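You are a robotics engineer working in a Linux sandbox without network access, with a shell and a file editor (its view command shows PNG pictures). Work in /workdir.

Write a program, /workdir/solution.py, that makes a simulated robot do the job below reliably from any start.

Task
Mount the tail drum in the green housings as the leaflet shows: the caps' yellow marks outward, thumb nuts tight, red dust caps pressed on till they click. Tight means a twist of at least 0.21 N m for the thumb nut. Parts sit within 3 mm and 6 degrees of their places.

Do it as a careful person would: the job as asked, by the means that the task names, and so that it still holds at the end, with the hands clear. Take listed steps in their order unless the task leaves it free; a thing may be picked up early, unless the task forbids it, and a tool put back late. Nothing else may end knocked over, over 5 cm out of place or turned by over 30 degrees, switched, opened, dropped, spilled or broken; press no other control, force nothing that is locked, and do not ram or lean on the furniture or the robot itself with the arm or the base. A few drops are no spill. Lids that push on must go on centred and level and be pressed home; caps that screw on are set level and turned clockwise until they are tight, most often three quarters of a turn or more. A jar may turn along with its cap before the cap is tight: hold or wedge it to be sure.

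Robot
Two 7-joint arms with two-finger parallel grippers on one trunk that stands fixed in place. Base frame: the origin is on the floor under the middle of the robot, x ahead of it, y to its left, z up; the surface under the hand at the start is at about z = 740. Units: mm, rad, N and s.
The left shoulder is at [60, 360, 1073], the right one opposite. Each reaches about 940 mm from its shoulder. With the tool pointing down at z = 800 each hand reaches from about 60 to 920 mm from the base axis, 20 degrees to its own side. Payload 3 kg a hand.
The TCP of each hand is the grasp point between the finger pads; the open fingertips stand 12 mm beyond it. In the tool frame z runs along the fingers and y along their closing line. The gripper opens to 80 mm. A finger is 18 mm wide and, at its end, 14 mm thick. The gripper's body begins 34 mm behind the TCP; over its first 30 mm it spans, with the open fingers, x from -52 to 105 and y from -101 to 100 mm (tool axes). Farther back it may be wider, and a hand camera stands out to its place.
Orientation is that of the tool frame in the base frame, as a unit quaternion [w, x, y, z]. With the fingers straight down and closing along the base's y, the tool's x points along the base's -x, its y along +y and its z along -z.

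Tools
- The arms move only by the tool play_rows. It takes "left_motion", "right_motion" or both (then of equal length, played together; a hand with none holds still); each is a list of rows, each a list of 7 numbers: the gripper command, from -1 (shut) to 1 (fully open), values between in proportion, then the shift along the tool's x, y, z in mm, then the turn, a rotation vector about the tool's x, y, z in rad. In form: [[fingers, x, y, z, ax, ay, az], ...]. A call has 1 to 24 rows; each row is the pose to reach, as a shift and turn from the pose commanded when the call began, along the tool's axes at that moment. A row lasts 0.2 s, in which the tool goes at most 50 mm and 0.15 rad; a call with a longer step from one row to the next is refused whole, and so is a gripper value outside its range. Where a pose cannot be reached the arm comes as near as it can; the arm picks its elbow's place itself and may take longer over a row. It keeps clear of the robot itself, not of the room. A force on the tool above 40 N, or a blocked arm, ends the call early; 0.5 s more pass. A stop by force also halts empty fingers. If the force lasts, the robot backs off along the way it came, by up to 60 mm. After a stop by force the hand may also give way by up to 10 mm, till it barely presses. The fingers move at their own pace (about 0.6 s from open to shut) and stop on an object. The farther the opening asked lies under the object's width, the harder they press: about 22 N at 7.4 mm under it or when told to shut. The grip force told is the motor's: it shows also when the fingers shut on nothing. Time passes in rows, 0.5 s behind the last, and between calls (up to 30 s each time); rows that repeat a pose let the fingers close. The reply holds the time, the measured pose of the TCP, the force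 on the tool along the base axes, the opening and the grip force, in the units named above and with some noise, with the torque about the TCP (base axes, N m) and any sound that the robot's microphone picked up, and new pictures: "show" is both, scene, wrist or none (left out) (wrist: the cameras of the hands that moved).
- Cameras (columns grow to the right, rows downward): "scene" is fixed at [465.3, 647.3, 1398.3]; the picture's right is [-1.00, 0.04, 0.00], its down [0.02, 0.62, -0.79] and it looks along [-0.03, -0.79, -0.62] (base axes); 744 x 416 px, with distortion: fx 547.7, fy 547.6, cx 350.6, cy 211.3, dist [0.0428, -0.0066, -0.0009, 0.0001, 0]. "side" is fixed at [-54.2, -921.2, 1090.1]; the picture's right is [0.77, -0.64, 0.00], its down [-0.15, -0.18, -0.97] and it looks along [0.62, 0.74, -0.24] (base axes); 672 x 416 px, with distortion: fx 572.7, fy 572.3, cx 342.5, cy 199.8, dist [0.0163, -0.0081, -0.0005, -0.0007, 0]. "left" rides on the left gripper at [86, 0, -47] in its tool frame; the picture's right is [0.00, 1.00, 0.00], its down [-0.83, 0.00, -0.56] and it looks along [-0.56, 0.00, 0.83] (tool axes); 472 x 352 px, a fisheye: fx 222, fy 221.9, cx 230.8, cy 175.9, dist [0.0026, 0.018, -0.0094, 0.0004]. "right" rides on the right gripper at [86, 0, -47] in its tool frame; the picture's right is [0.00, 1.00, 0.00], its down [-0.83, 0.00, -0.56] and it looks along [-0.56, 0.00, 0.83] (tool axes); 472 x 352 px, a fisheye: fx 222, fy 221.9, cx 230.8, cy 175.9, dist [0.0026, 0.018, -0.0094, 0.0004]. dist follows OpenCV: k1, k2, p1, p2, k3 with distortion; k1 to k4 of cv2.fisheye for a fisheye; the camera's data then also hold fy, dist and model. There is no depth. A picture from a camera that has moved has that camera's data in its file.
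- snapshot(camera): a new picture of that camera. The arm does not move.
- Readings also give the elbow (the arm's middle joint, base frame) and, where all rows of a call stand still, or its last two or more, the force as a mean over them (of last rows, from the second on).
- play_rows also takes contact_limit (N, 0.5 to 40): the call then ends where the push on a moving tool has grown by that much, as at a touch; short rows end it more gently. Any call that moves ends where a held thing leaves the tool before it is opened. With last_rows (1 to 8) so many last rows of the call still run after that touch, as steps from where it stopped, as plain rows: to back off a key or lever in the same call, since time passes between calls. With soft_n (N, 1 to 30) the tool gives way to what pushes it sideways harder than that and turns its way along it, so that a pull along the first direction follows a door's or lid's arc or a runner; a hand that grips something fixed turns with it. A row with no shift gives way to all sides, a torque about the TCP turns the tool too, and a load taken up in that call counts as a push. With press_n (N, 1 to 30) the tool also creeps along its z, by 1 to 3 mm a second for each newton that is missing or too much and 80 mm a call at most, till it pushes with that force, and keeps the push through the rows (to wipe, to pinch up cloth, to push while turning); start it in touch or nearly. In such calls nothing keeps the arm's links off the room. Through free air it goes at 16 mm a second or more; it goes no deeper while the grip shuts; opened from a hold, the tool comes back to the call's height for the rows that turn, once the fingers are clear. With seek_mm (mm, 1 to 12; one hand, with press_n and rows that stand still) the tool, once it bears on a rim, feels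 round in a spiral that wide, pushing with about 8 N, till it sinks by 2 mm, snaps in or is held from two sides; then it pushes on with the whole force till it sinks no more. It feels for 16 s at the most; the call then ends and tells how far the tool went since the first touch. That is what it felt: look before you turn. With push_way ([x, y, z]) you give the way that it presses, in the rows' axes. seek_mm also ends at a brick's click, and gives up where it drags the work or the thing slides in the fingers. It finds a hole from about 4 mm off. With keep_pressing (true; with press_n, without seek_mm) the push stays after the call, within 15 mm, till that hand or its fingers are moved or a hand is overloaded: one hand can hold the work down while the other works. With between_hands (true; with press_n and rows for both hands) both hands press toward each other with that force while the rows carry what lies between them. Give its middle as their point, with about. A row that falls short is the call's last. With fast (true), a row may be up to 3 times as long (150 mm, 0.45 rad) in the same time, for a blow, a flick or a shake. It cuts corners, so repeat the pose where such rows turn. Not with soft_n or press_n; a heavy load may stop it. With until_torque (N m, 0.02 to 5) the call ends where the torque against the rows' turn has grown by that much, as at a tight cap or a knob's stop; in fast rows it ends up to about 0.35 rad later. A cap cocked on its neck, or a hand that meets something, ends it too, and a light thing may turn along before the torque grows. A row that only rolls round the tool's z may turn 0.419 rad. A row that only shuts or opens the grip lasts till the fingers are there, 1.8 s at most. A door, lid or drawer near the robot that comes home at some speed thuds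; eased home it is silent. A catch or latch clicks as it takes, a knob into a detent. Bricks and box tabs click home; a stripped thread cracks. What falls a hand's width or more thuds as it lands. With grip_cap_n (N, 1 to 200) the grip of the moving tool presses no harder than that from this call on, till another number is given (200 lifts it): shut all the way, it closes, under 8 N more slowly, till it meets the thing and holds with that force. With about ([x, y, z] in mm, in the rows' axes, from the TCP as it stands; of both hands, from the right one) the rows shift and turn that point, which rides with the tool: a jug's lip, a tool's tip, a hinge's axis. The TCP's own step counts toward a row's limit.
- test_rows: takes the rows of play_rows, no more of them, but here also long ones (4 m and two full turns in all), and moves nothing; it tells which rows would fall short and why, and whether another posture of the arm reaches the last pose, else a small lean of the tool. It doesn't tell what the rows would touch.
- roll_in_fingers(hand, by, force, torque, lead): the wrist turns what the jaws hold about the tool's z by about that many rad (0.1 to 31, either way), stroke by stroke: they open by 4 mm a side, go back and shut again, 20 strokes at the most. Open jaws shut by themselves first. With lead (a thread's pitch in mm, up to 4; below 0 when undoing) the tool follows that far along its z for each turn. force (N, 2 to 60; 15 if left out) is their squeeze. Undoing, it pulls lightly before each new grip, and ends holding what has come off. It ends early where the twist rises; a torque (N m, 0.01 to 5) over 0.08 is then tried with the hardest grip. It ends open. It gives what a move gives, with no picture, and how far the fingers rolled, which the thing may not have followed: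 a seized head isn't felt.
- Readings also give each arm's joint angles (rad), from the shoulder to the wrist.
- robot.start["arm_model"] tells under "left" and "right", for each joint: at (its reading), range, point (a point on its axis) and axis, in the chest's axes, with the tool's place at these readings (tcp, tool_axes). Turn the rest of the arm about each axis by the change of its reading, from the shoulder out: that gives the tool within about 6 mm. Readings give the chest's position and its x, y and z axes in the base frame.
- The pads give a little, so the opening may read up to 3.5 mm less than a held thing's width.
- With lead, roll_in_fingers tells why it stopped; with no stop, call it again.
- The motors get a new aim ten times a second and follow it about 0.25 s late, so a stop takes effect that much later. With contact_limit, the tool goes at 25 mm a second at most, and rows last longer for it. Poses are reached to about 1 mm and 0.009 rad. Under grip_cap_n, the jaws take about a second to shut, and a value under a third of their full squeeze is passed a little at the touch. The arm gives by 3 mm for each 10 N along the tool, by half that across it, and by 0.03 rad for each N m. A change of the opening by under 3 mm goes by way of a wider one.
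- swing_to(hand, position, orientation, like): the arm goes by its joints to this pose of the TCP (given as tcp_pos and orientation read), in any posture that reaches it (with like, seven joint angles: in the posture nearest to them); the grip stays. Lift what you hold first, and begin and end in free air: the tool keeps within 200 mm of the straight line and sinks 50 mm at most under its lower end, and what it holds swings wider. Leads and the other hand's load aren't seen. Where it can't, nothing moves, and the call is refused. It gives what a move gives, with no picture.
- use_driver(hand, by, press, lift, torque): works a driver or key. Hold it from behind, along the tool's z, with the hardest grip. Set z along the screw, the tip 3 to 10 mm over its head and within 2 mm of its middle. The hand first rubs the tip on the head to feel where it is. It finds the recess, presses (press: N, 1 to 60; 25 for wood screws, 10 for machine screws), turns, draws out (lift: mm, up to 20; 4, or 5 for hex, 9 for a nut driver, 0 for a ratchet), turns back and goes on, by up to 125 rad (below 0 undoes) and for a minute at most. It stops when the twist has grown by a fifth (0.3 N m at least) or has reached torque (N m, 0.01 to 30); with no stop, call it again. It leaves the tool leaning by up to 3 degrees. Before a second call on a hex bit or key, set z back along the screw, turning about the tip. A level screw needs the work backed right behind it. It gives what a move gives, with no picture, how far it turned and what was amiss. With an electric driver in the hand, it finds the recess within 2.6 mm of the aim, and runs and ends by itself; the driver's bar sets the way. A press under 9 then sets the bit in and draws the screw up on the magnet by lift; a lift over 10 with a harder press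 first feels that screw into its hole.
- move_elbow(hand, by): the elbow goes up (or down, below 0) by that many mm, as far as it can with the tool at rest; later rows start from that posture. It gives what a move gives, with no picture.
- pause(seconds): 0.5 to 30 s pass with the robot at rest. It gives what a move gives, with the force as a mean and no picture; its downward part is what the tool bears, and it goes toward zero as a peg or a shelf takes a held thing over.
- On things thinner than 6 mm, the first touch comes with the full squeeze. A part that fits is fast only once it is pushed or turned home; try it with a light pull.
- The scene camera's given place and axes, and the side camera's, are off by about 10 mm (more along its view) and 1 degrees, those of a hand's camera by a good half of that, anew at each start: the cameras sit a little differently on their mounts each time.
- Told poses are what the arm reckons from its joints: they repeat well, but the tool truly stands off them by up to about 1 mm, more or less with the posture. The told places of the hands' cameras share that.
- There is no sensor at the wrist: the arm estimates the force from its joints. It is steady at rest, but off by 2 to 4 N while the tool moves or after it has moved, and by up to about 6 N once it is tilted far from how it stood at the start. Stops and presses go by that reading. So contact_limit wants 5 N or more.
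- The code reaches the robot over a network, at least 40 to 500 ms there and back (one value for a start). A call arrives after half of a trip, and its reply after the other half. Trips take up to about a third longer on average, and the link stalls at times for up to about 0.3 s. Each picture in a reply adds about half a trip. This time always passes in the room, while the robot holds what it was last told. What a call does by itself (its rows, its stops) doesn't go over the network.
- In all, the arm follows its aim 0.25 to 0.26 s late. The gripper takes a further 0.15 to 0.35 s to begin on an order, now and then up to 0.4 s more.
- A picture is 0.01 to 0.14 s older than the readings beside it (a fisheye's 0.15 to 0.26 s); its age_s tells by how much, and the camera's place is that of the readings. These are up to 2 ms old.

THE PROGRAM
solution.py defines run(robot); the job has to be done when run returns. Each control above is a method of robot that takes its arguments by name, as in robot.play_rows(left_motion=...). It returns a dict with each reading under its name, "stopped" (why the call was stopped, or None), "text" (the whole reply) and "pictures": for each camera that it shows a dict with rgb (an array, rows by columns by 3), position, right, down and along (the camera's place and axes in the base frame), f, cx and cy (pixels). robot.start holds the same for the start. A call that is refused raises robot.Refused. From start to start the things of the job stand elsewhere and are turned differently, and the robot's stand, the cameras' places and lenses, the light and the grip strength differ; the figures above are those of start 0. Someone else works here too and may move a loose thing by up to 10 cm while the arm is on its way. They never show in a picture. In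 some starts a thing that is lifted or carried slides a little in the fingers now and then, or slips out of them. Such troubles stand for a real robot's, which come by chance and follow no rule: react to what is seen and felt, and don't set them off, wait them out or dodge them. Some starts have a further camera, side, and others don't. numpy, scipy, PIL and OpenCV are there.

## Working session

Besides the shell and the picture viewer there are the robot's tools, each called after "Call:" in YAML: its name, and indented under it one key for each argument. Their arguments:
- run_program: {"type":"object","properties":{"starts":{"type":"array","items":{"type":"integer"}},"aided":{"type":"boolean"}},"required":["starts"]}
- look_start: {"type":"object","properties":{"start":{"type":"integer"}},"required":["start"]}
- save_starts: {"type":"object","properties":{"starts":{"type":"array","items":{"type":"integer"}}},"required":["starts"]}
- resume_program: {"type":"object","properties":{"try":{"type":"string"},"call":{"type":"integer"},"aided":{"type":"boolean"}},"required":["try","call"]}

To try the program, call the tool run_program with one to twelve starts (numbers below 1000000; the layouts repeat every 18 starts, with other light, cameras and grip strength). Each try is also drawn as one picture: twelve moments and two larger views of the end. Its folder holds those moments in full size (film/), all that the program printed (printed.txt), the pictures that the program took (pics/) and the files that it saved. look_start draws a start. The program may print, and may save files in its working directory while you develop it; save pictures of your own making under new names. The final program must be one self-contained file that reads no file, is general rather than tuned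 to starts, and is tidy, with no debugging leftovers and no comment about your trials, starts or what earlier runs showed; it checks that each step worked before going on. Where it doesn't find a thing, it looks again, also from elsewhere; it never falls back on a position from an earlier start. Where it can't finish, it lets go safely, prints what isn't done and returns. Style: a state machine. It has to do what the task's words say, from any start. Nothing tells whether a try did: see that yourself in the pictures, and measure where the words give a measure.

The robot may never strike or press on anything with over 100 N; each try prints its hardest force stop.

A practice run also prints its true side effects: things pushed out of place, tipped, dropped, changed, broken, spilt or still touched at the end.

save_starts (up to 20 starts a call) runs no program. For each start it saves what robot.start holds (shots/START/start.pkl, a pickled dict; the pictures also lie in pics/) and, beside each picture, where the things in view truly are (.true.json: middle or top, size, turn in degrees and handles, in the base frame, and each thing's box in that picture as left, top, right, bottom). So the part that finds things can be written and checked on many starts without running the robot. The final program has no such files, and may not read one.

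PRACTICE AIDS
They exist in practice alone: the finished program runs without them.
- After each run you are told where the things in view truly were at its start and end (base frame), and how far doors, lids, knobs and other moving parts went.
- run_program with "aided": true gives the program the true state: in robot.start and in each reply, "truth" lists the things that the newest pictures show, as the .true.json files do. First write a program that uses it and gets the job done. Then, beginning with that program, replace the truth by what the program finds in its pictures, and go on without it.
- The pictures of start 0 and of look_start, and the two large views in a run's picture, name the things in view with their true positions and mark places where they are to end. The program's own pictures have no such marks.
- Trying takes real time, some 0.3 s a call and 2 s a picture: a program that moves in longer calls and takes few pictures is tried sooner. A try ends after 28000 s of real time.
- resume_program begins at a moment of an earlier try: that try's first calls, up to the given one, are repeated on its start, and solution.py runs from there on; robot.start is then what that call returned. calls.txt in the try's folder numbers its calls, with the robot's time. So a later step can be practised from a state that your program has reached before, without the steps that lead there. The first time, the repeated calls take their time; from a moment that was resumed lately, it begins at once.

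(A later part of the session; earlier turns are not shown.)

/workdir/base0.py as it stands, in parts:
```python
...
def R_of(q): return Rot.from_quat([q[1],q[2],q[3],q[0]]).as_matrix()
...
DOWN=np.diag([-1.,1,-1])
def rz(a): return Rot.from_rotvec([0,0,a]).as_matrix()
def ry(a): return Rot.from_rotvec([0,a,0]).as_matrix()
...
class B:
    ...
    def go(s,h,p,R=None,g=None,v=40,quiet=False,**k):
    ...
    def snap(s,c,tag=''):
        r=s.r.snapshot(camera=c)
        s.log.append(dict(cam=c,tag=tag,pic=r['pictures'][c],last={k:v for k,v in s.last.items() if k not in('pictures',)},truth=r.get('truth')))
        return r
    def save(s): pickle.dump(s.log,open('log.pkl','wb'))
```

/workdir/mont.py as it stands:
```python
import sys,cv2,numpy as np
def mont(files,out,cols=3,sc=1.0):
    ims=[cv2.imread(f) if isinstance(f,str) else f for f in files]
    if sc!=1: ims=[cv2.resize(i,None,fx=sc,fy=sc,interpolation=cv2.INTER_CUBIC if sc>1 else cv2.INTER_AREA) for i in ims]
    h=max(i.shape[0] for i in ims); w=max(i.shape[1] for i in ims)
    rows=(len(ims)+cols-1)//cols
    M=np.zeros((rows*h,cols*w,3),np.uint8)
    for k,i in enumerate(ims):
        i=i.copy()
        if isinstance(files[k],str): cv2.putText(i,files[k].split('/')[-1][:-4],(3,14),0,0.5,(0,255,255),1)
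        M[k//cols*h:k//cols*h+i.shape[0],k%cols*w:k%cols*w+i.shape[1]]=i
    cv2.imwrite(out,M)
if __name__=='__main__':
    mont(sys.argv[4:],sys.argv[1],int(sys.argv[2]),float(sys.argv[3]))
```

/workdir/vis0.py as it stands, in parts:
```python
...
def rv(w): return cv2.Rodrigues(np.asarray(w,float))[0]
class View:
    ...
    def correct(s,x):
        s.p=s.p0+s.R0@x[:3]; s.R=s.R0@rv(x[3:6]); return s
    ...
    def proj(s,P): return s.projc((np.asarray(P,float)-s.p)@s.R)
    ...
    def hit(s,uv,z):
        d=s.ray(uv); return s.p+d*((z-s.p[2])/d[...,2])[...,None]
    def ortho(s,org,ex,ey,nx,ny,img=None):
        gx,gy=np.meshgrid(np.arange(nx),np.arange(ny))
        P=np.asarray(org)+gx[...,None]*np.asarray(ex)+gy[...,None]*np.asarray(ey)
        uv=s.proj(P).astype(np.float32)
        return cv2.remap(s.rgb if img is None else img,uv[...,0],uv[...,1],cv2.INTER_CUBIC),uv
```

View /workdir/v/a.png

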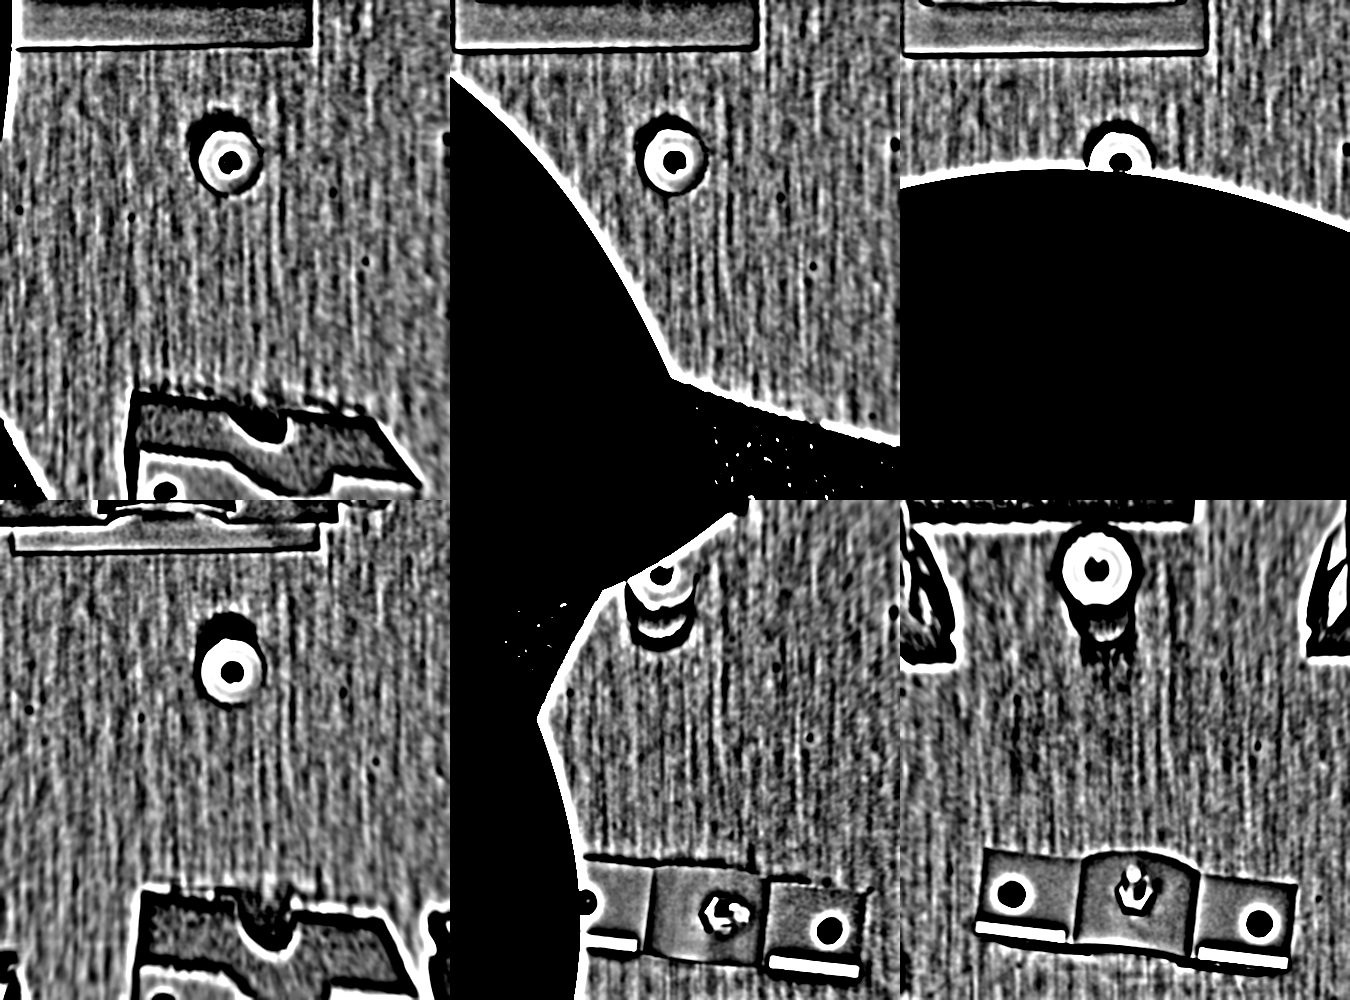

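```bash
cd /workdir; cat > ba0.py <<'E'
from vis0 import *
import sys
from scipy.sparse import lil_matrix
ZT=740.
S=0.6
def texture(v,org,n):
    o,uv=v.ortho([*org,ZT],[S,0,0],[0,S,0],n[0],n[1])
    o=o.astype(np.float32)+1
    g=o.sum(2)
    hp=cv2.GaussianBlur(g,(0,0),1.0)/cv2.GaussianBlur(g,(0,0),4)-1
    b=cv2.GaussianBlur(o,(0,0),2)
    rg=b[...,0]/b[...,1]; gb=b[...,1]/b[...,2]
    gx,gy=np.meshgrid(np.arange(n[0]),np.arange(n[1]))
    dist=np.sqrt((org[0]+gx*S-v.p[0])**2+(org[1]+gy*S-v.p[1])**2+(ZT-v.p[2])**2)
    ok=(rg>1.2)&(rg<1.7)&(gb>1.4)&(gb<2.4)&(np.abs(hp)<0.09)&(uv[...,0]>3)&(uv[...,0]<468)&(uv[...,1]>3)&(uv[...,1]<348)&(dist<260)&(np.hypot(uv[...,0]-231,uv[...,1]-176)<228)
    ok=cv2.erode(ok.astype(np.uint8),np.ones((7,7)))
    return hp*ok,ok
def match(views,srch):
    org=np.array([250.,-330]); n=(900,1100); H=18
    T=[texture(v,org,n) for v in views]
    full=[cv2.boxFilter(t[1].astype(np.float32),-1,(2*H+1,2*H+1))>0.97 for t in T]
    obs=[];pts=[]
    for iy in range(60,n[1]-60,30):
        for ix in range(60,n[0]-60,30):
            c=[k for k in range(len(views)) if full[k][iy,ix]]
            if len(c)<2: continue
            P=np.array([*(org+S*np.array([ix,iy])),ZT])
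            ref=min(c,key=lambda k:np.linalg.norm(views[k].p-P))
            tp=T[ref][0][iy-H:iy+H+1,ix-H:ix+H+1]
            o=[(ref,views[ref].proj(P))]
            for k in c:
                if k==ref: continue
                r=cv2.matchTemplate(T[k][0][iy-H-srch:iy+H+srch+1,ix-H-srch:ix+H+srch+1],tp,cv2.TM_CCOEFF_NORMED)
                _,m,_,(x,y)=cv2.minMaxLoc(r)
                if m<0.6 or min(x,y)==0 or max(x,y)==2*srch: continue
                gq=np.array([r[y,x+1]-r[y,x-1],r[y+1,x]-r[y-1,x]])/2
                hxy=(r[y+1,x+1]+r[y-1,x-1]-r[y+1,x-1]-r[y-1,x+1])/4
                Hs=np.array([[r[y,x+1]+r[y,x-1]-2*m,hxy],[hxy,r[y+1,x]+r[y-1,x]-2*m]])
                d=-np.linalg.solve(Hs,gq)
                if np.abs(d).max()>1: continue
                o.append((k,views[k].proj(P+S*np.array([x-srch+d[0],y-srch+d[1],0]))))
            if len(o)>1:
                obs+=[(len(pts),k,*uv) for k,uv in o]; pts.append(P)
    return np.array(obs),np.array(pts)
def solve(views,obs,x0,free=None,intr=False):
    pi=obs[:,0].astype(int); vi=obs[:,1].astype(int); n=pi.max()+1; N=len(views)
    f0=views[0].pic['f'],views[0].pic['fy']
    def setx(x):
        for k,v in enumerate(views):
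            v.correct(x[:6])
            if free:
                e=x[7+6*k:13+6*k]; v.p=v.p+e[:3]; v.R=rv(e[3:]/100)@v.R
            if intr:
                v.f=np.array(f0)+x[-4]; v.c=np.array([v.pic['cx'],v.pic['cy']])+x[-3:-1]; v.k=np.array(v.pic['dist'])+[x[-1]/100,0,0,0]
    def res(x):
        setx(x); P=np.zeros((len(obs),2))
        for k,v in enumerate(views):
            m=vi==k; P[m]=v.hit(obs[m,2:],ZT+x[6])[:,:2]
        c=np.bincount(pi); M=np.stack([np.bincount(pi,P[:,0])/c,np.bincount(pi,P[:,1])/c],1)
        r=((P-M[pi])/0.15).ravel()
        if free: r=np.concatenate([r,(x[7:7+6*N].reshape(-1,6)/np.array([free]*3+[free*0.4]*3)).ravel()])
        return np.append(r,x[6]/0.05)
    x=np.concatenate([x0,np.zeros(6*N if free else 0),np.zeros(4 if intr else 0)])
    s=least_squares(res,x,loss='soft_l1',x_scale='jac',max_nfev=25)
    r=res(s.x)[:2*len(obs)].reshape(-1,2)*0.15
    print('n',len(obs),'x',s.x[:3],s.x[3:6]/D,s.x[6],'med res',np.median(np.abs(r),0), s.x[-4:] if intr else '')
    return s.x
if __name__=='__main__':
    L=pickle.load(open('runs/003_start0/log.pkl','rb'))[:29]
    views=[View(l['pic']) for l in L]
    x=np.zeros(7)
    for srch in (22,8,4):
        obs,pts=match(views,srch); x=solve(views,obs,x)
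    xx=solve(views,obs,x,free=1.0,intr=True)
    views=[View(l['pic']) for l in L]
    xx=solve(views,obs,x,free=1.0)
    obs,pts=match(views,3); xx=solve(views,obs,x,free=1.0)
    print(xx[7:].reshape(-1,6))
    pickle.dump((views,xx),open('v/views0.pkl','wb'))
    for k,(l,v) in enumerate(zip(L,views)):
        R=R_of(l['last']['left_orientation']); t=np.array(l['last']['left_tcp_pos'])
        print(k,(obs[:,1]==k).sum(),R.T@(v.p-t),Rot.from_matrix(R.T@v.R).as_rotvec()/D)
E
time python3 ba0.py
```

```text
n 1726 x [ 2.083 -1.341  8.858] [-0.067  0.422 -0.598] -0.0026899769147850586 med res [0.134 0.194] 
n 1815 x [ 2.097 -1.342  8.929] [-0.068  0.419 -0.587] -0.004625692436248978 med res [0.129 0.208] 
n 1806 x [ 2.089 -1.339  8.935] [-0.067  0.422 -0.587] -0.00459458831317599 med res [0.125 0.209] 
n 1806 x [ 2.137 -1.578  8.424] [-0.14   0.448 -0.58 ] -1.4945924539524908e-05 med res [0.033 0.067] [ 0.852 -0.014 -0.005 -0.199]
n 1806 x [ 2.131 -1.404  8.939] [-0.086  0.453 -0.58 ] -1.3837989357442549e-05 med res [0.034 0.069] 
n 1808 x [ 2.132 -1.404  8.932] [-0.087  0.453 -0.581] -1.4951878403437944e-05 med res [0.034 0.067] 
[[ 0.108 -0.264 -0.19   0.2   -0.078  0.016]
 [-0.014  0.069  0.071  0.095  0.023 -0.207]
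 [-0.1   -0.01   0.228  0.186  0.066 -0.25 ]
 [ 0.249 -0.238  0.072  0.231  0.027 -0.205]
 [-0.303 -0.255 -0.042  0.105  0.072  0.043]
 [-0.308  0.15  -0.199  0.206 -0.101  0.161]
 [-0.29  -0.16  -0.368  0.118 -0.241  0.076]
 [ 0.08   0.492 -0.246  0.126 -0.141  0.015]
 [-0.101 -0.309  0.554 -0.018 -0.246  0.052]
 [-0.313  0.797 -0.494  0.281 -0.167 -0.07 ]
 [-0.331  0.564 -0.423  0.09  -0.265 -0.073]
 [ 0.002  0.299  0.191  0.17   0.065 -0.038]
 [ 0.113  0.674 -0.17   0.01   0.052 -0.234]
 [-0.141  0.249  0.028  0.11   0.005 -0.229]
 [ 0.135 -0.022  0.212  0.106 -0.002 -0.063]
 [ 0.181  0.047 -0.098  0.216 -0.032 -0.096]
 [ 0.111 -0.071  0.062  0.105 -0.079  0.067]
 [ 0.083 -0.669  0.207  0.207 -0.235  0.106]
 [-0.021 -0.347  0.282  0.245  0.159  0.204]
 [-0.064 -0.107  0.212  0.189 -0.    -0.045]
 [ 0.13  -0.396  0.329  0.116 -0.067  0.269]
 [-0.076 -0.213  0.72  -0.231 -0.25   0.038]
 [ 0.07   0.102 -0.05   0.179 -0.104  0.027]
 [ 0.116 -0.408 -0.161  0.398 -0.152 -0.03 ]
 [ 0.108  0.061 -0.16   0.258 -0.073  0.059]
 [ 0.106  0.062 -0.1    0.165 -0.126  0.173]
 [ 0.563 -0.135 -0.048  0.126 -0.23   0.238]
 [ 0.01   0.229 -0.075  0.042 -0.15   0.055]
 [-0.086  0.014 -0.217  0.251 -0.038 -0.074]]
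0 81 [ 81.425   3.021 -39.172] [-27.269 -26.531  86.203]
1 67 [ 83.556   1.691 -39.397] [-26.976 -26.702  86.319]
2 57 [ 82.524   1.908 -39.592] [-26.985 -26.655  86.274]
3 56 [ 81.907   1.855 -39.621] [-26.993 -26.657  86.272]
4 62 [ 82.718   1.954 -39.612] [-27.069 -26.583  86.492]
5 84 [ 82.541   2.272 -39.249] [-27.102 -26.595  86.406]
6 111 [ 82.229   3.22  -39.128] [-27.104 -26.724  86.517]
7 98 [ 81.175   2.801 -39.574] [-27.02  -26.52   86.125]
8 88 [ 81.53    2.851 -39.444] [-26.925 -26.709  86.484]
9 34 [ 81.056   2.782 -39.412] [-26.882 -26.523  86.379]
10 45 [ 81.797   2.867 -39.538] [-26.934 -26.836  86.139]
11 41 [ 82.227   2.92  -39.768] [-27.046 -26.582  86.348]
12 56 [ 82.823   2.682 -39.447] [-26.88  -26.612  86.29 ]
13 51 [ 82.789   1.943 -38.951] [-26.931 -26.647  86.307]
14 89 [ 82.403   2.808 -39.635] [-27.034 -26.622  86.371]
15 105 [ 82.585   1.574 -39.63 ] [-27.011 -26.497  86.191]
16 87 [ 82.335   2.957 -39.482] [-27.031 -26.569  86.462]
17 52 [ 81.948   2.506 -39.787] [-27.013 -26.754  86.341]
18 77 [ 82.323   2.374 -39.572] [-27.164 -26.628  86.301]
19 87 [ 82.63    2.037 -39.648] [-26.954 -26.566  86.227]
20 37 [ 81.912   2.58  -39.815] [-27.102 -26.543  86.381]
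21 15 [ 82.076   2.221 -40.173] [-26.938 -26.47   86.471]
22 120 [ 80.921   2.294 -39.698] [-26.812 -26.746  86.417]
23 34 [ 82.15    2.325 -39.551] [-27.096 -26.675  86.267]
24 19 [ 82.525   1.741 -39.128] [-27.059 -26.488  86.186]
25 44 [ 82.143   2.679 -39.355] [-27.092 -26.667  86.418]
26 34 [ 82.081   2.655 -39.557] [-27.088 -26.715  86.27 ]
27 39 [ 81.457   1.947 -39.277] [-27.109 -26.822  86.189]
28 38 [ 82.542   1.974 -39.749] [-27.029 -26.585  86.307]
real	0m33.993s
user	0m40.935s
sys	0m1.048s
```

```bash
cd /workdir; cat > m1.py <<'E'
from vis0 import *
from mont import mont
views,xx=pickle.load(open('v/views0.pkl','rb'))
def grid(im,org,ex,ey,S,step=10,gam=0.6):
    im=(255*(im/255.)**gam).astype(np.uint8)[:,:,::-1].copy()
    h,w=im.shape[:2]
    for a in range(int(np.ceil(org[0]/step))*step,int(org[0]+w*S),step):
        x=int(round((a-org[0])/S)); cv2.line(im,(x,0),(x,8),(0,255,255),1); cv2.putText(im,str(a),(x+2,18),0,0.35,(0,255,255),1)
    for a in range(int(np.ceil(org[1]/step))*step,int(org[1]+h*S),step):
        y=int(round((a-org[1])/S)); cv2.line(im,(0,y),(8,y),(0,255,255),1); cv2.putText(im,str(a),(10,y+4),0,0.35,(0,255,255),1)
    return im
if __name__=='__main__':
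    # plane sweep for housing top
    for ids,org in (([0,1,2,3,4,5,6,7,8],[500,-55]),([9,10,11,12,13],[495,-215])):
        sc=[]
        for z in np.arange(775,795,0.5):
            E=[]
            for i in ids:
                o,uv=views[i].ortho([*org,z],[.4,0,0],[0,.4,0],320,110)
                g=np.log(o.astype(np.float32).sum(2)+20); g=cv2.GaussianBlur(g,(0,0),1)
                E.append(np.minimum(np.hypot(cv2.Sobel(g,-1,1,0),cv2.Sobel(g,-1,0,1)),0.6))
            sc.append((np.var(np.mean(E,0)),z))
        print(sorted(sc)[::-1][:4])
    z=max(sc)[1]
    ims=[]
    for i,org in ((7,[490,-55]),(2,[490,-55]),(9,[485,-215]),(13,[485,-215])):
        o,uv=views[i].ortho([*org,z],[.1,0,0],[0,.1,0],1450,520)
        ims.append(grid(o,org,0,0,.1))
    mont(ims,'v/a.png',1,1)
E
python3 m1.py
```

```text
[(np.float32(0.013612933), np.float64(784.0)), (np.float32(0.013507191), np.float64(784.5)), (np.float32(0.013435993), np.float64(783.5)), (np.float32(0.013321188), np.float64(785.0))]
[(np.float32(0.017695455), np.float64(783.5)), (np.float32(0.017637338), np.float64(784.0)), (np.float32(0.017527934), np.float64(783.0)), (np.float32(0.017378528), np.float64(784.5))]
```

View /workdir/v/a.png

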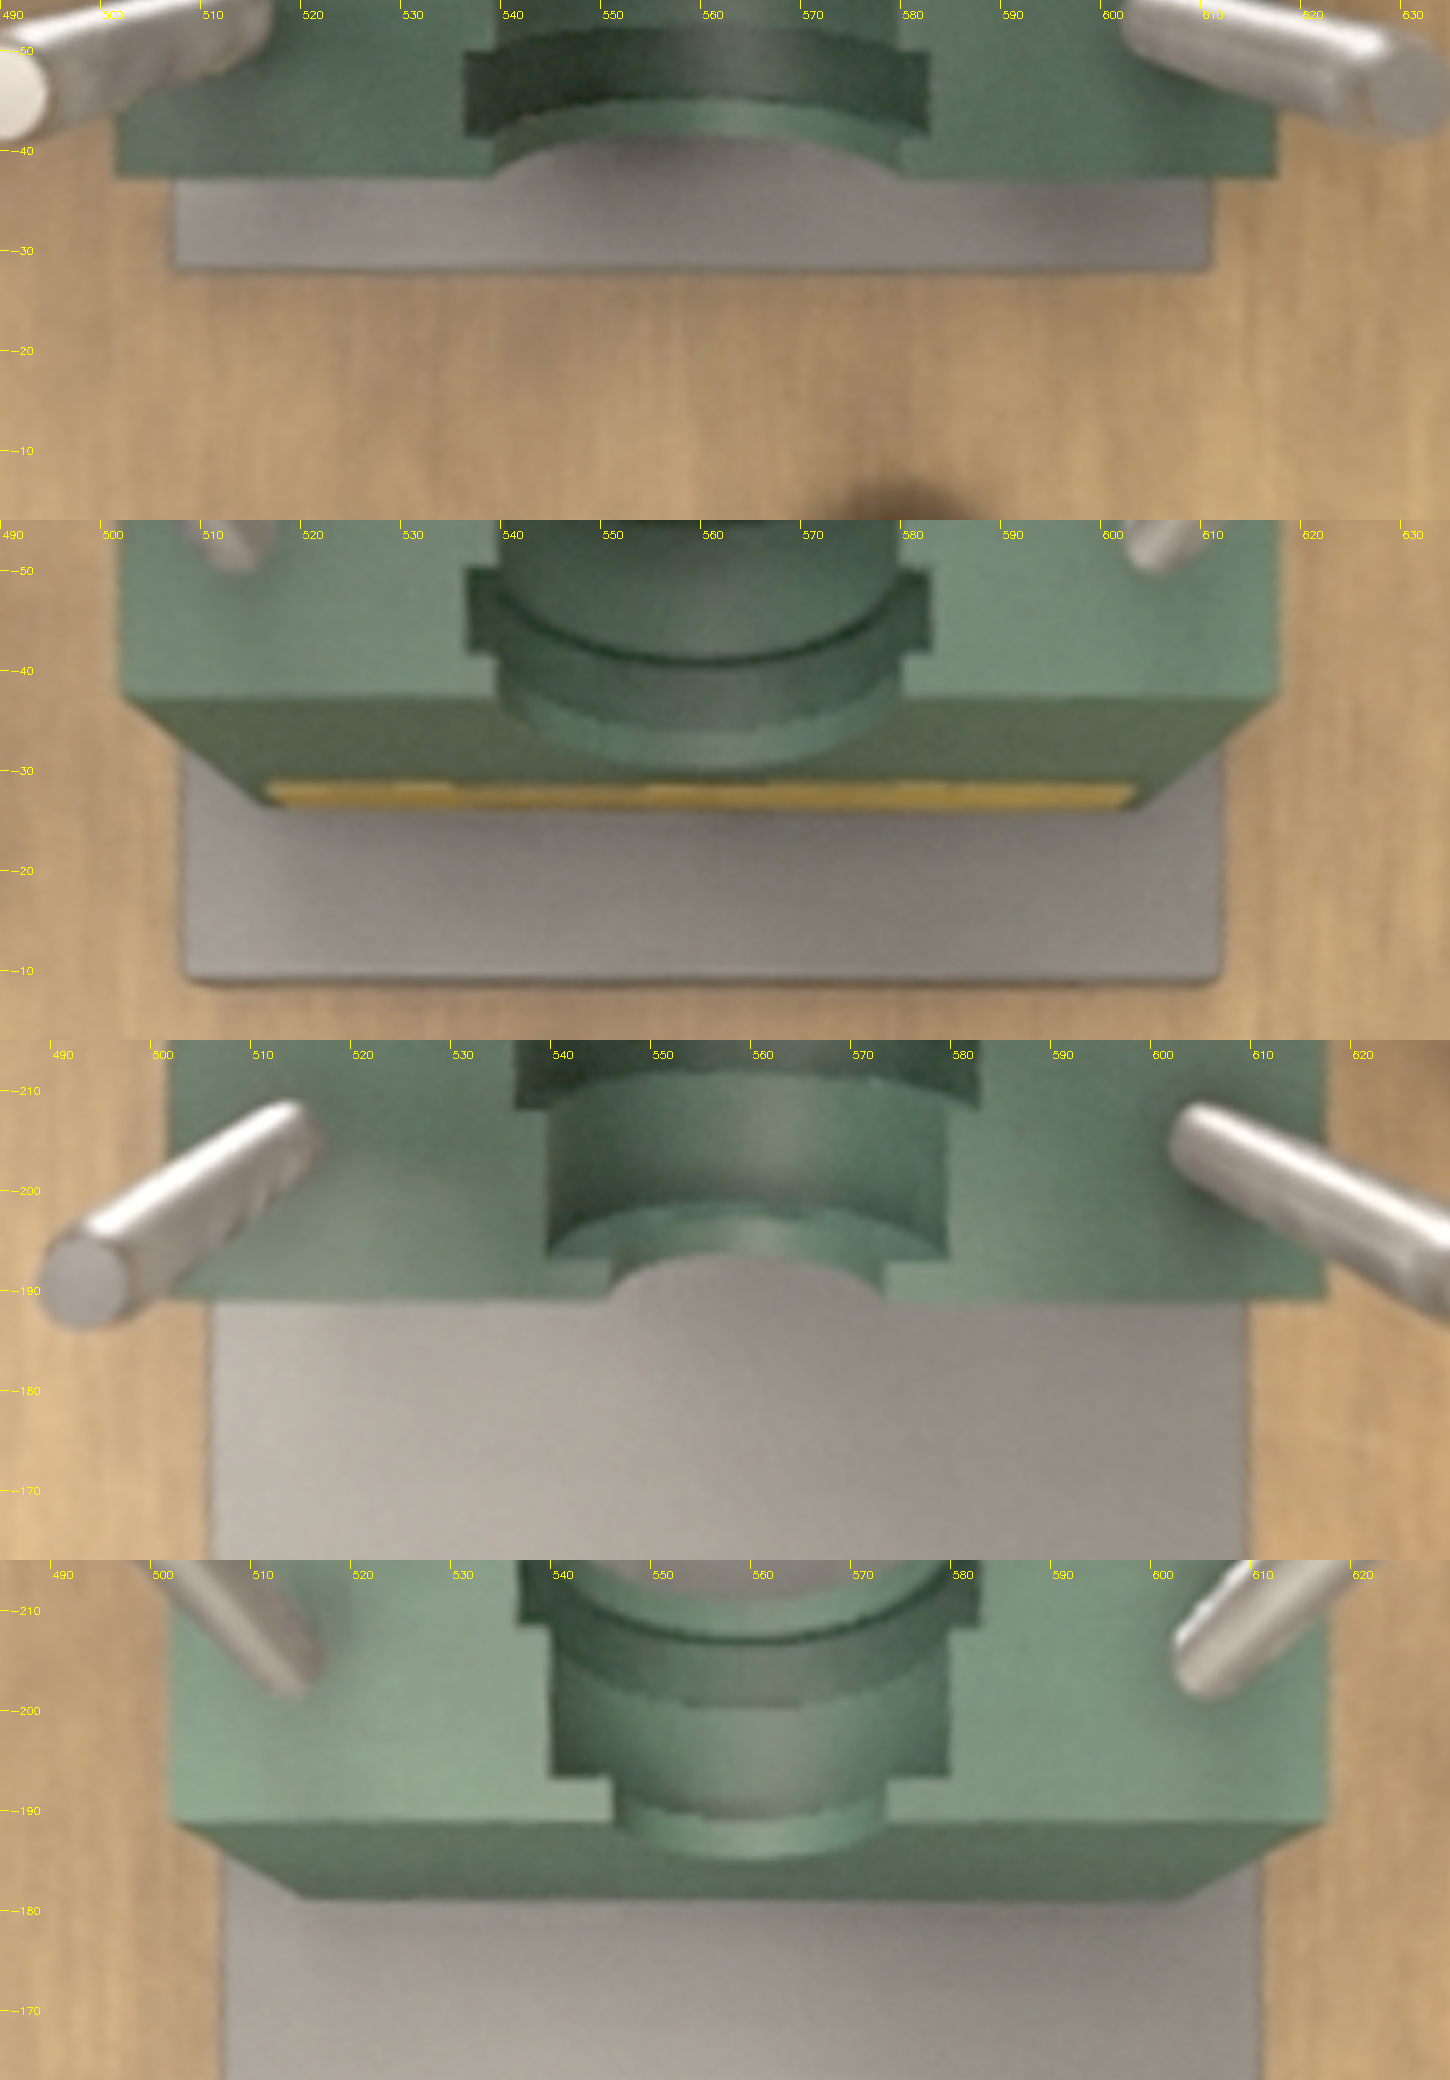

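```bash
cd /workdir; cat > m2.py <<'E'
from m1 import *
def face(i,c,yaw,half,size=36,S=.1):
    a=np.array([np.cos(yaw*D),np.sin(yaw*D),0]); c=np.array(c,float)
    if a@(views[i].p-c)<0: a=-a
    u=np.cross([0,0,1],a); w=np.array([0,0,-1.])
    o,uv=views[i].ortho(c+a*half-size*u-size*w,S*u,S*w,int(2*size/S),int(2*size/S))
    return grid(o,[-size,-size],0,0,S,5)
def side(i,c,size=30,S=.1,up=0):
    c=np.array(c,float); a=views[i].p-c; a[2]=0; a/=np.linalg.norm(a)
    u=np.cross([0,0,1],a); w=np.array([0,0,-1.])
    o,uv=views[i].ortho(c-size*u-size*w,S*u,S*w,int(2*size/S),int(2*size/S))
    return grid(o,[-size,-size],0,0,S,5)
def top(i,c,size=30,S=.1):
    c=np.array(c,float)
    o,uv=views[i].ortho(c-[size,size,0],[S,0,0],[0,S,0],int(2*size/S),int(2*size/S))
    return grid(o,[-size,-size],0,0,S,5)
if __name__=='__main__':
  ims=[face(27,[415,-58,786],-93,38,30),face(27,[320,-119,760],147,7,30),face(23,[320,-119,760],147,7,30),
     face(17,[476,193,753],-19,12.5,30),face(15,[476,193,753],-19,12.5,30),top(28,[412,-140,768]),
     side(15,[588,34,740]),top(22,[588,34,755]),side(2,[605.8,-205,810])]
  mont(ims,'v/a.png',3,1)
E
python3 m2.py
```

```text
(no output)
```

View /workdir/v/a.png

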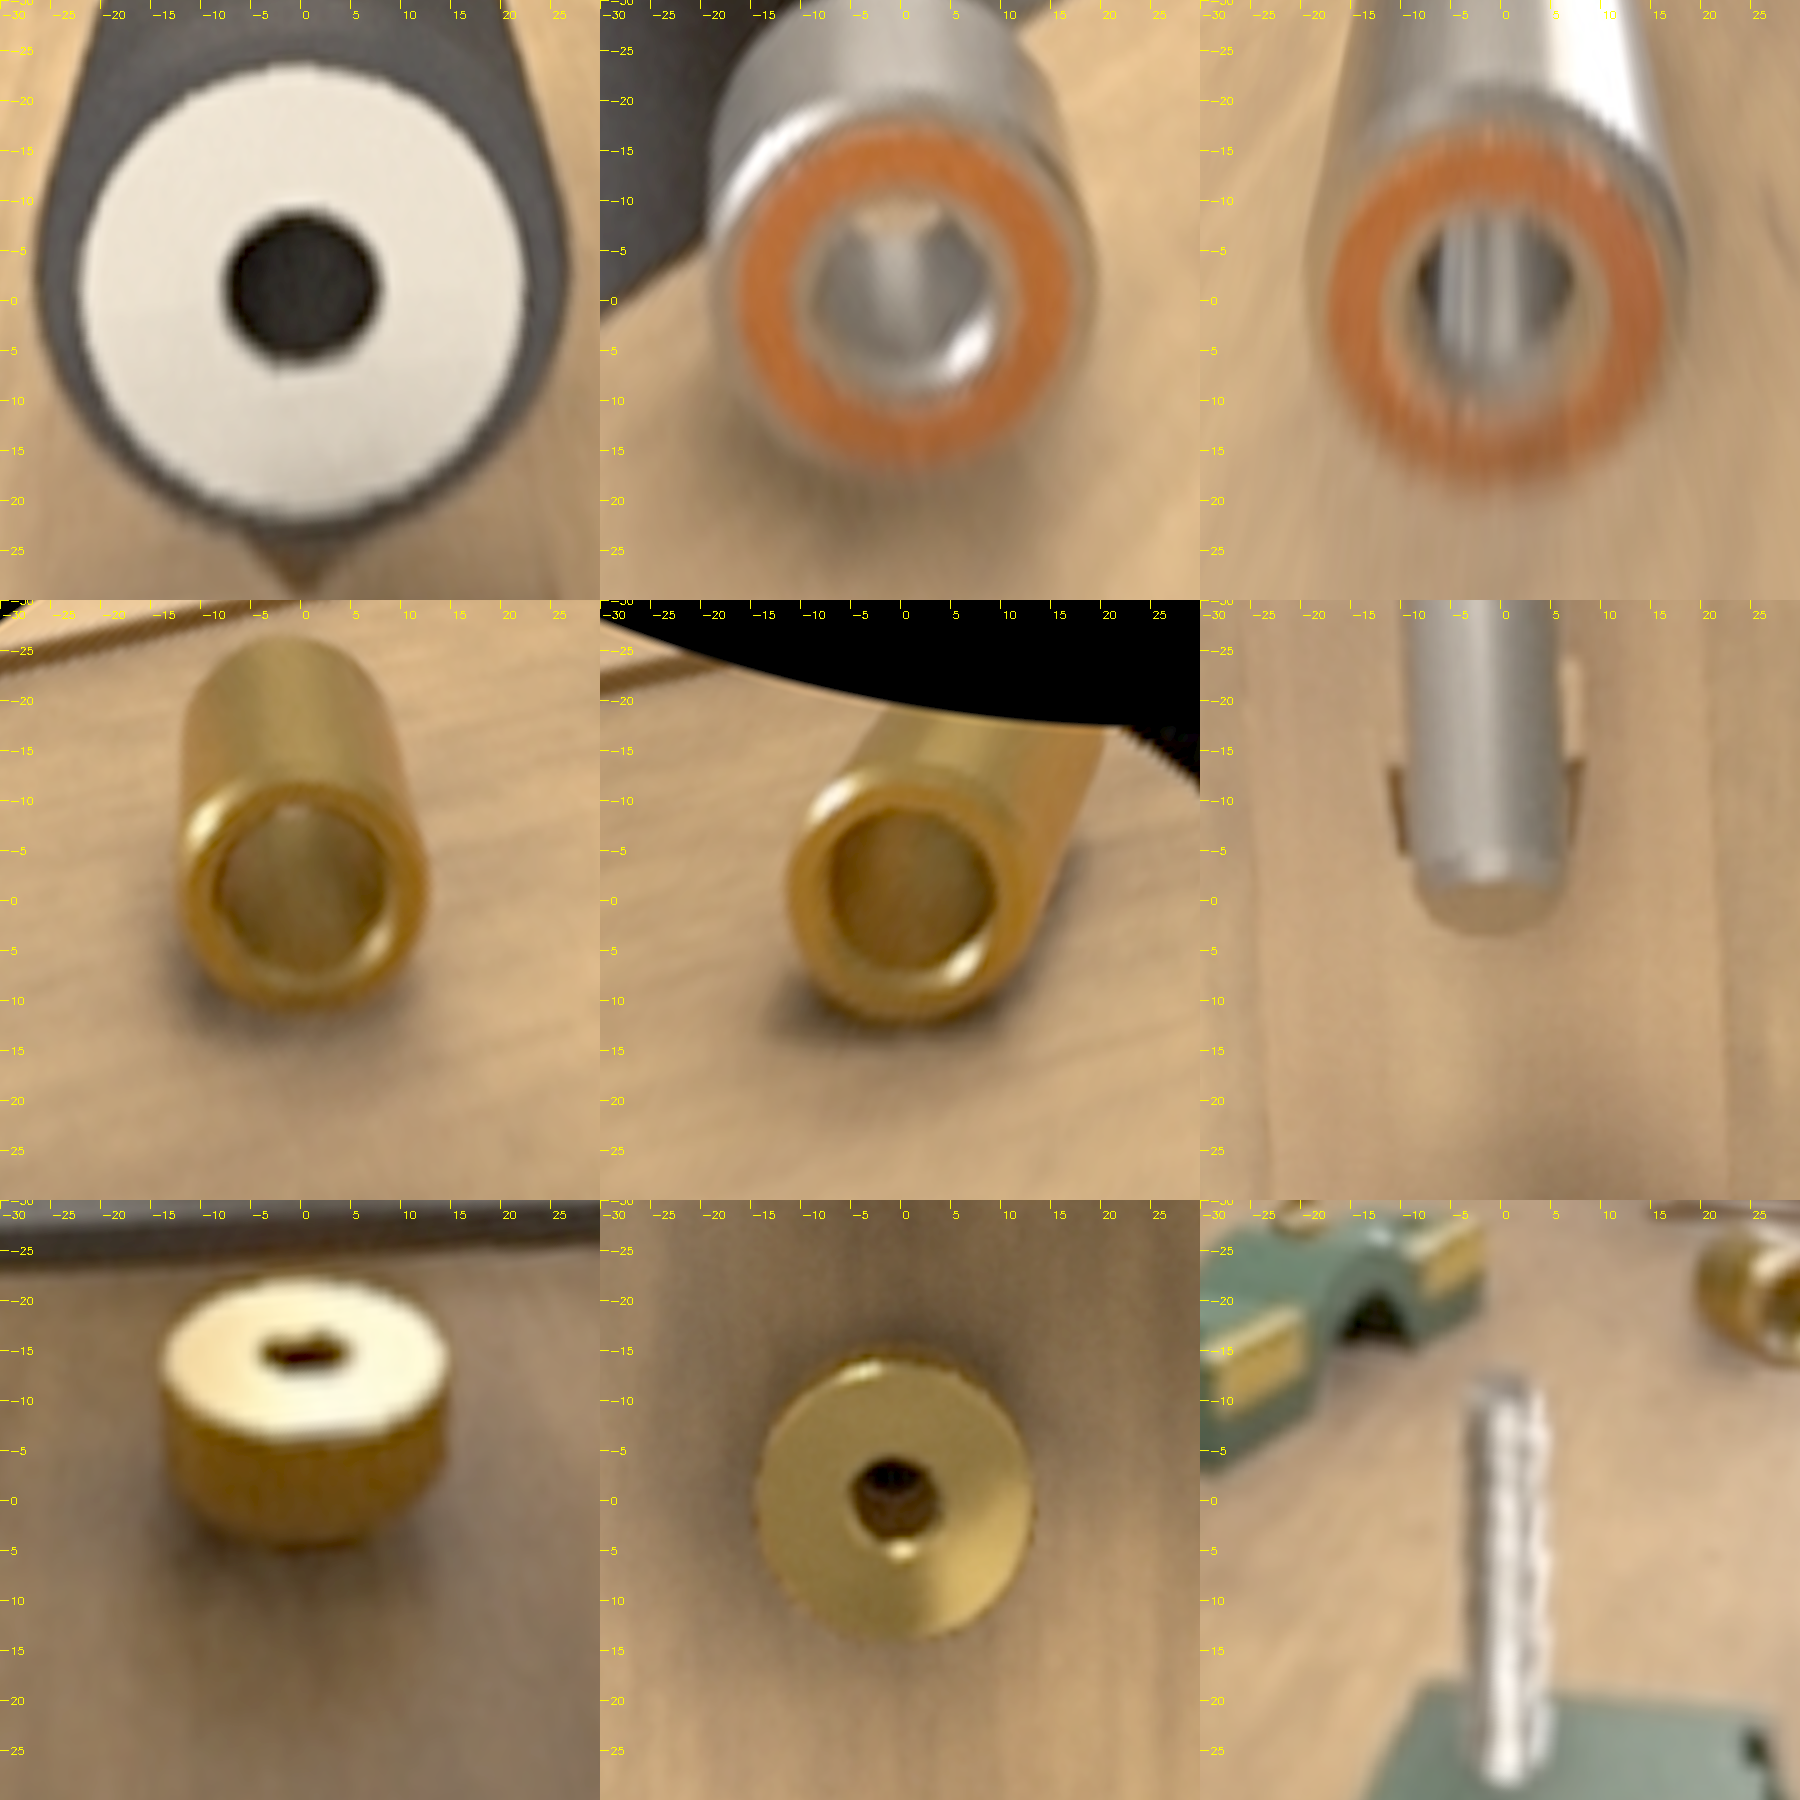

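```bash
cd /workdir; cat base0.py > solution.py; cat >> solution.py <<'E'
def run(robot):
    b=B(robot)
    def rel(r,h,pic):
        R=R_of(r[h+'_orientation']); t=np.array(r[h+'_tcp_pos'])
        return R.T@(pic['position']-t), R.T@pic['right']*1000, pic['position']
    for p,yaw in (([560,-100,900],0),([600,-30,870],-45),([560,100,900],-90),([450,150,870],-20)):
        r=b.go('left',p,rz(yaw*D)@DOWN,show='wrist')
        print('  same',*rel(r,'left',r['pictures']['left']),r['left_tcp_pos'],r['left_joint angles'])
        pic=robot.snapshot(camera='left')['pictures']['left']
        print('  snap',*rel(r,'left',pic))
        r=robot.pause(seconds=1.0)
        pic=robot.snapshot(camera='left')['pictures']['left']
        print('  paus',*rel(r,'left',pic),r['left_tcp_pos'],r['left_joint angles'])
    print(r['text'])
    # grip the shaft at several heights
    R=rz(87*D)@DOWN
    b.go('right',[408,-218,900],R,g=0)
    for dz in (0,6,-4):
        b.go('right',[408,-218,768+dz],R,g=0,v=20)
        b.go('right',[408,-218,768+dz],R,g=-1); b.snap('right','shaft%d'%dz)
        b.go('right',[408,-218,800+dz],R,g=-1,v=10); r=b.snap('right','shaftup%d'%dz)
        print([t for t in r['truth'] if 'shaft' in t['name']])
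        b.last=robot.pause(seconds=1.0); print(b.last['right_ft_force'])
        b.go('right',[408,-218,768.3+dz],R,g=-1,v=10)
        b.go('right',[408,-218,768.3+dz],R,g=0)
    b.go('right',[408,-218,900],R,g=1)
    b.go('right',[490,-380,800],DOWN,g=1)
    for dx in (0,4):
        b.go('right',[490+dx,-380,756],DOWN,g=0.2,v=15)
        b.go('right',[490+dx,-380,756],DOWN,g=-1); r=b.snap('right','nut%d'%dx)
        print([t['centre'] for t in r['truth'] if 'nut' in t['name']])
        b.go('right',[490+dx,-380,756],DOWN,g=0.2)
    b.go('right',[490,-380,950],DOWN,g=1)
    # the right camera looks at the left pads
    b.go('left',[500,0,1000],rz(-50*D)@DOWN)
    b.go('right',[500,-300,930],rz(90*D)@DOWN)
    b.go('right',[500,-110,880],rz(90*D)@ry(-80*D)@DOWN); b.snap('right','lf')
    b.save()
E
```

```text
(no output)
```

Call:
run_program:
  starts: [0]
  aided: true

```text
start 0: the program ran to its end; ended at 81 s after 56 calls; force stops 0; side effects: none; picture: runs/004_start0/film.png
truly, at the start (base frame, mm): tail drum middle [415.0, -58.0, 786.0], turned -93.0 degrees; drum shaft middle [408.0, -218.0, 768.0], turned -93.0 degrees; brass spacer middle [476.0, 193.0, 753.0], turned -19.0 degrees; ball bearing middle [320.0, -119.0, 760.0], turned 147.0 degrees; end disc middle [396.0, 107.0, 780.0], turned -85.0 degrees; housing cap middle [602.0, 172.0, 763.0], turned 97.0 degrees; brass spacer middle [603.0, -478.0, 753.0], turned 124.0 degrees; ball bearing middle [497.0, -475.0, 760.0], turned -78.0 degrees; end disc middle [383.0, -445.0, 780.0], turned -77.0 degrees; housing cap middle [700.0, -442.0, 763.0], turned 166.0 degrees; dust cap middle [326.0, 173.0, 748.0], turned 107.0 degrees; thumb nut middle [426.0, 36.0,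 747.0], turned -176.0 degrees; thumb nut middle [588.0, 34.0, 747.0], turned -27.0 degrees; dust cap middle [669.0, -208.0, 748.0], turned -77.0 degrees; thumb nut middle [556.0, -302.0, 747.0], turned -168.0 degrees; thumb nut middle [490.0, -380.0, 747.0], turned 74.0 degrees
truly, at the end (base frame, mm): tail drum middle [415.0, -58.0, 787.0], turned -93.0 degrees; drum shaft middle [407.0, -217.0, 768.0], turned -93.0 degrees; brass spacer middle [476.0, 193.0, 753.0], turned -19.0 degrees; ball bearing middle [320.0, -119.0, 760.0], turned 147.0 degrees; end disc middle [396.0, 107.0, 780.0], turned -85.0 degrees; housing cap middle [602.0, 172.0, 763.0], turned 97.0 degrees; brass spacer middle [603.0, -478.0, 753.0], turned 124.0 degrees; ball bearing middle [497.0, -475.0, 760.0], turned -78.0 degrees; end disc middle [383.0, -445.0, 780.0], turned -77.0 degrees; housing cap middle [700.0, -442.0, 763.0], turned 166.0 degrees; dust cap middle [326.0, 173.0, 748.0], turned 107.0 degrees; thumb nut middle [426.0, 36.0, 747.0], turned -176.0 degrees; thumb nut middle [588.0, 34.0, 747.0], turned -27.0 degrees; dust cap middle [669.0, -208.0, 748.0], turned -77.0 degrees; thumb nut middle [556.0, -302.0, 747.0], turned -168.0 degrees; thumb nut middle [490.0, -380.0, 747.0], turned 74.0 degrees
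.  -218.   774.3] err [-0.1 -0.2  0.4] rot [0.   0.16 0.  ] F [-0.6, -0.2, -0.6] w 15.5 22.5 None
right t 45.5 cmd [ 408.  -218.   774.3] err [ 0.  -0.2  0.3] rot [-0.07  0.25  0.  ] F [-0.6, -0.1, 0.9] w 39.6 0.0 None
right t 46.6 cmd [ 408. -218.  764.] err [-0.1 -0.6 -0.1] rot [-0.07  0.25  0.  ] F [1.5, 0.3, 0.1] w 39.6 0.0 None
right t 48.0 cmd [ 408. -218.  764.] err [-0.3 -0.5  0. ] rot [-0.07  0.25  0.08] F [1.7, 0.5, -0.1] w 15.8 22.0 None
right t 50.1 cmd [ 408. -218.  796.] err [-1.3 -0.4  0.1] rot [-0.07  0.25  0.08] F [2.1, 1.1, -3.3] w 15.8 22.2 None
[{'name': 'drum shaft', 'centre': [407.0, -218.0, 800.0], 'size': [156.0, 16.0, 16.0], 'yaw': -93.0, 'tilt': 2, 'foot_top_z': [792.0, 808.0]}]
[2.0, 1.0, -2.9]
right t 54.2 cmd [ 408.  -218.   764.3] err [-0.9  0.3  0.3] rot [-0.07  0.25  0.  ] F [0.8, 0.6, -2.5] w 15.8 21.8 None
right t 55.6 cmd [ 408.  -218.   764.3] err [-0.5  0.4  0.1] rot [-0.07  0.25  0.  ] F [0.9, 0.5, -0.2] w 39.6 0.1 None
right t 57.2 cmd [ 408. -218.  900.] err [-0.8 -0.1  0.5] rot [-0.08  0.08  0.08] F [1.6, 1.8, -1.6] w 79.6 0.0 None
right t 60.5 cmd [ 490. -380.  800.] err [-0.3  0.2  0.3] rot [ 0.    0.   -0.11] F [0.7, 1.7, 0.9] w 79.6 0.0 None
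right t 61.9 cmd [ 490. -380.  756.] err [-0.3 -0.1 -0.5] rot [0. 0. 0.] F [0.9, 1.3, 1.3] w 47.5 0.1 None
right t 63.4 cmd [ 490. -380.  756.] err [-0.3 -0.1 -0.4] rot [0. 0. 0.] F [1.0, 1.0, 0.9] w 27.0 21.6 None
[[426.0, 36.0, 747.0], [588.0, 34.0, 747.0], [556.0, -302.0, 747.0], [490.0, -380.0, 748.0]]
right t 65.3 cmd [ 490. -380.  756.] err [-0.3 -0.1 -0.4] rot [0. 0. 0.] F [0.8, 1.2, 0.8] w 47.9 0.0 None
right t 66.3 cmd [ 494. -380.  756.] err [-0.5 -0.2 -0.4] rot [0. 0. 0.] F [-0.3, 0.5, 0.2] w 47.9 0.1 None
right t 68.1 cmd [ 494. -380.  756.] err [-0.5 -0.2 -0.3] rot [0. 0. 0.] F [0.0, 0.6, 0.4] w 27.0 22.2 None
[[426.0, 36.0, 747.0], [588.0, 34.0, 747.0], [556.0, -302.0, 747.0], [490.0, -380.0, 747.0]]
right t 69.9 cmd [ 494. -380.  756.] err [-0.5 -0.2 -0.3] rot [0. 0. 0.] F [0.1, 0.5, 0.3] w 47.9 0.0 None
right t 71.7 cmd [ 490. -380.  950.] err [-0.6 -0.5 -0.5] rot [-0.11 -0.11  0.  ] F [1.9, 2.4, -1.3] w 79.9 0.0 None
left t 73.9 cmd [ 500.    0. 1000.] err [ 0.4 -0.5 -0.4] rot [ 0.26  0.01 -0.21] F [-0.5, -0.8, -1.4] w 79.9 0.0 None
right t 77.3 cmd [ 500. -300.  930.] err [-0.4 -0.2  0. ] rot [0.32 0.16 0.16] F [0.3, 1.3, 0.4] w 79.9 0.1 None
right t 80.4 cmd [ 500. -110.  880.] err [0.1 0.  0.9] rot [-0.1  -0.1   0.12] F [-1.0, -0.9, -0.5] w 79.9 0.3 None
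```

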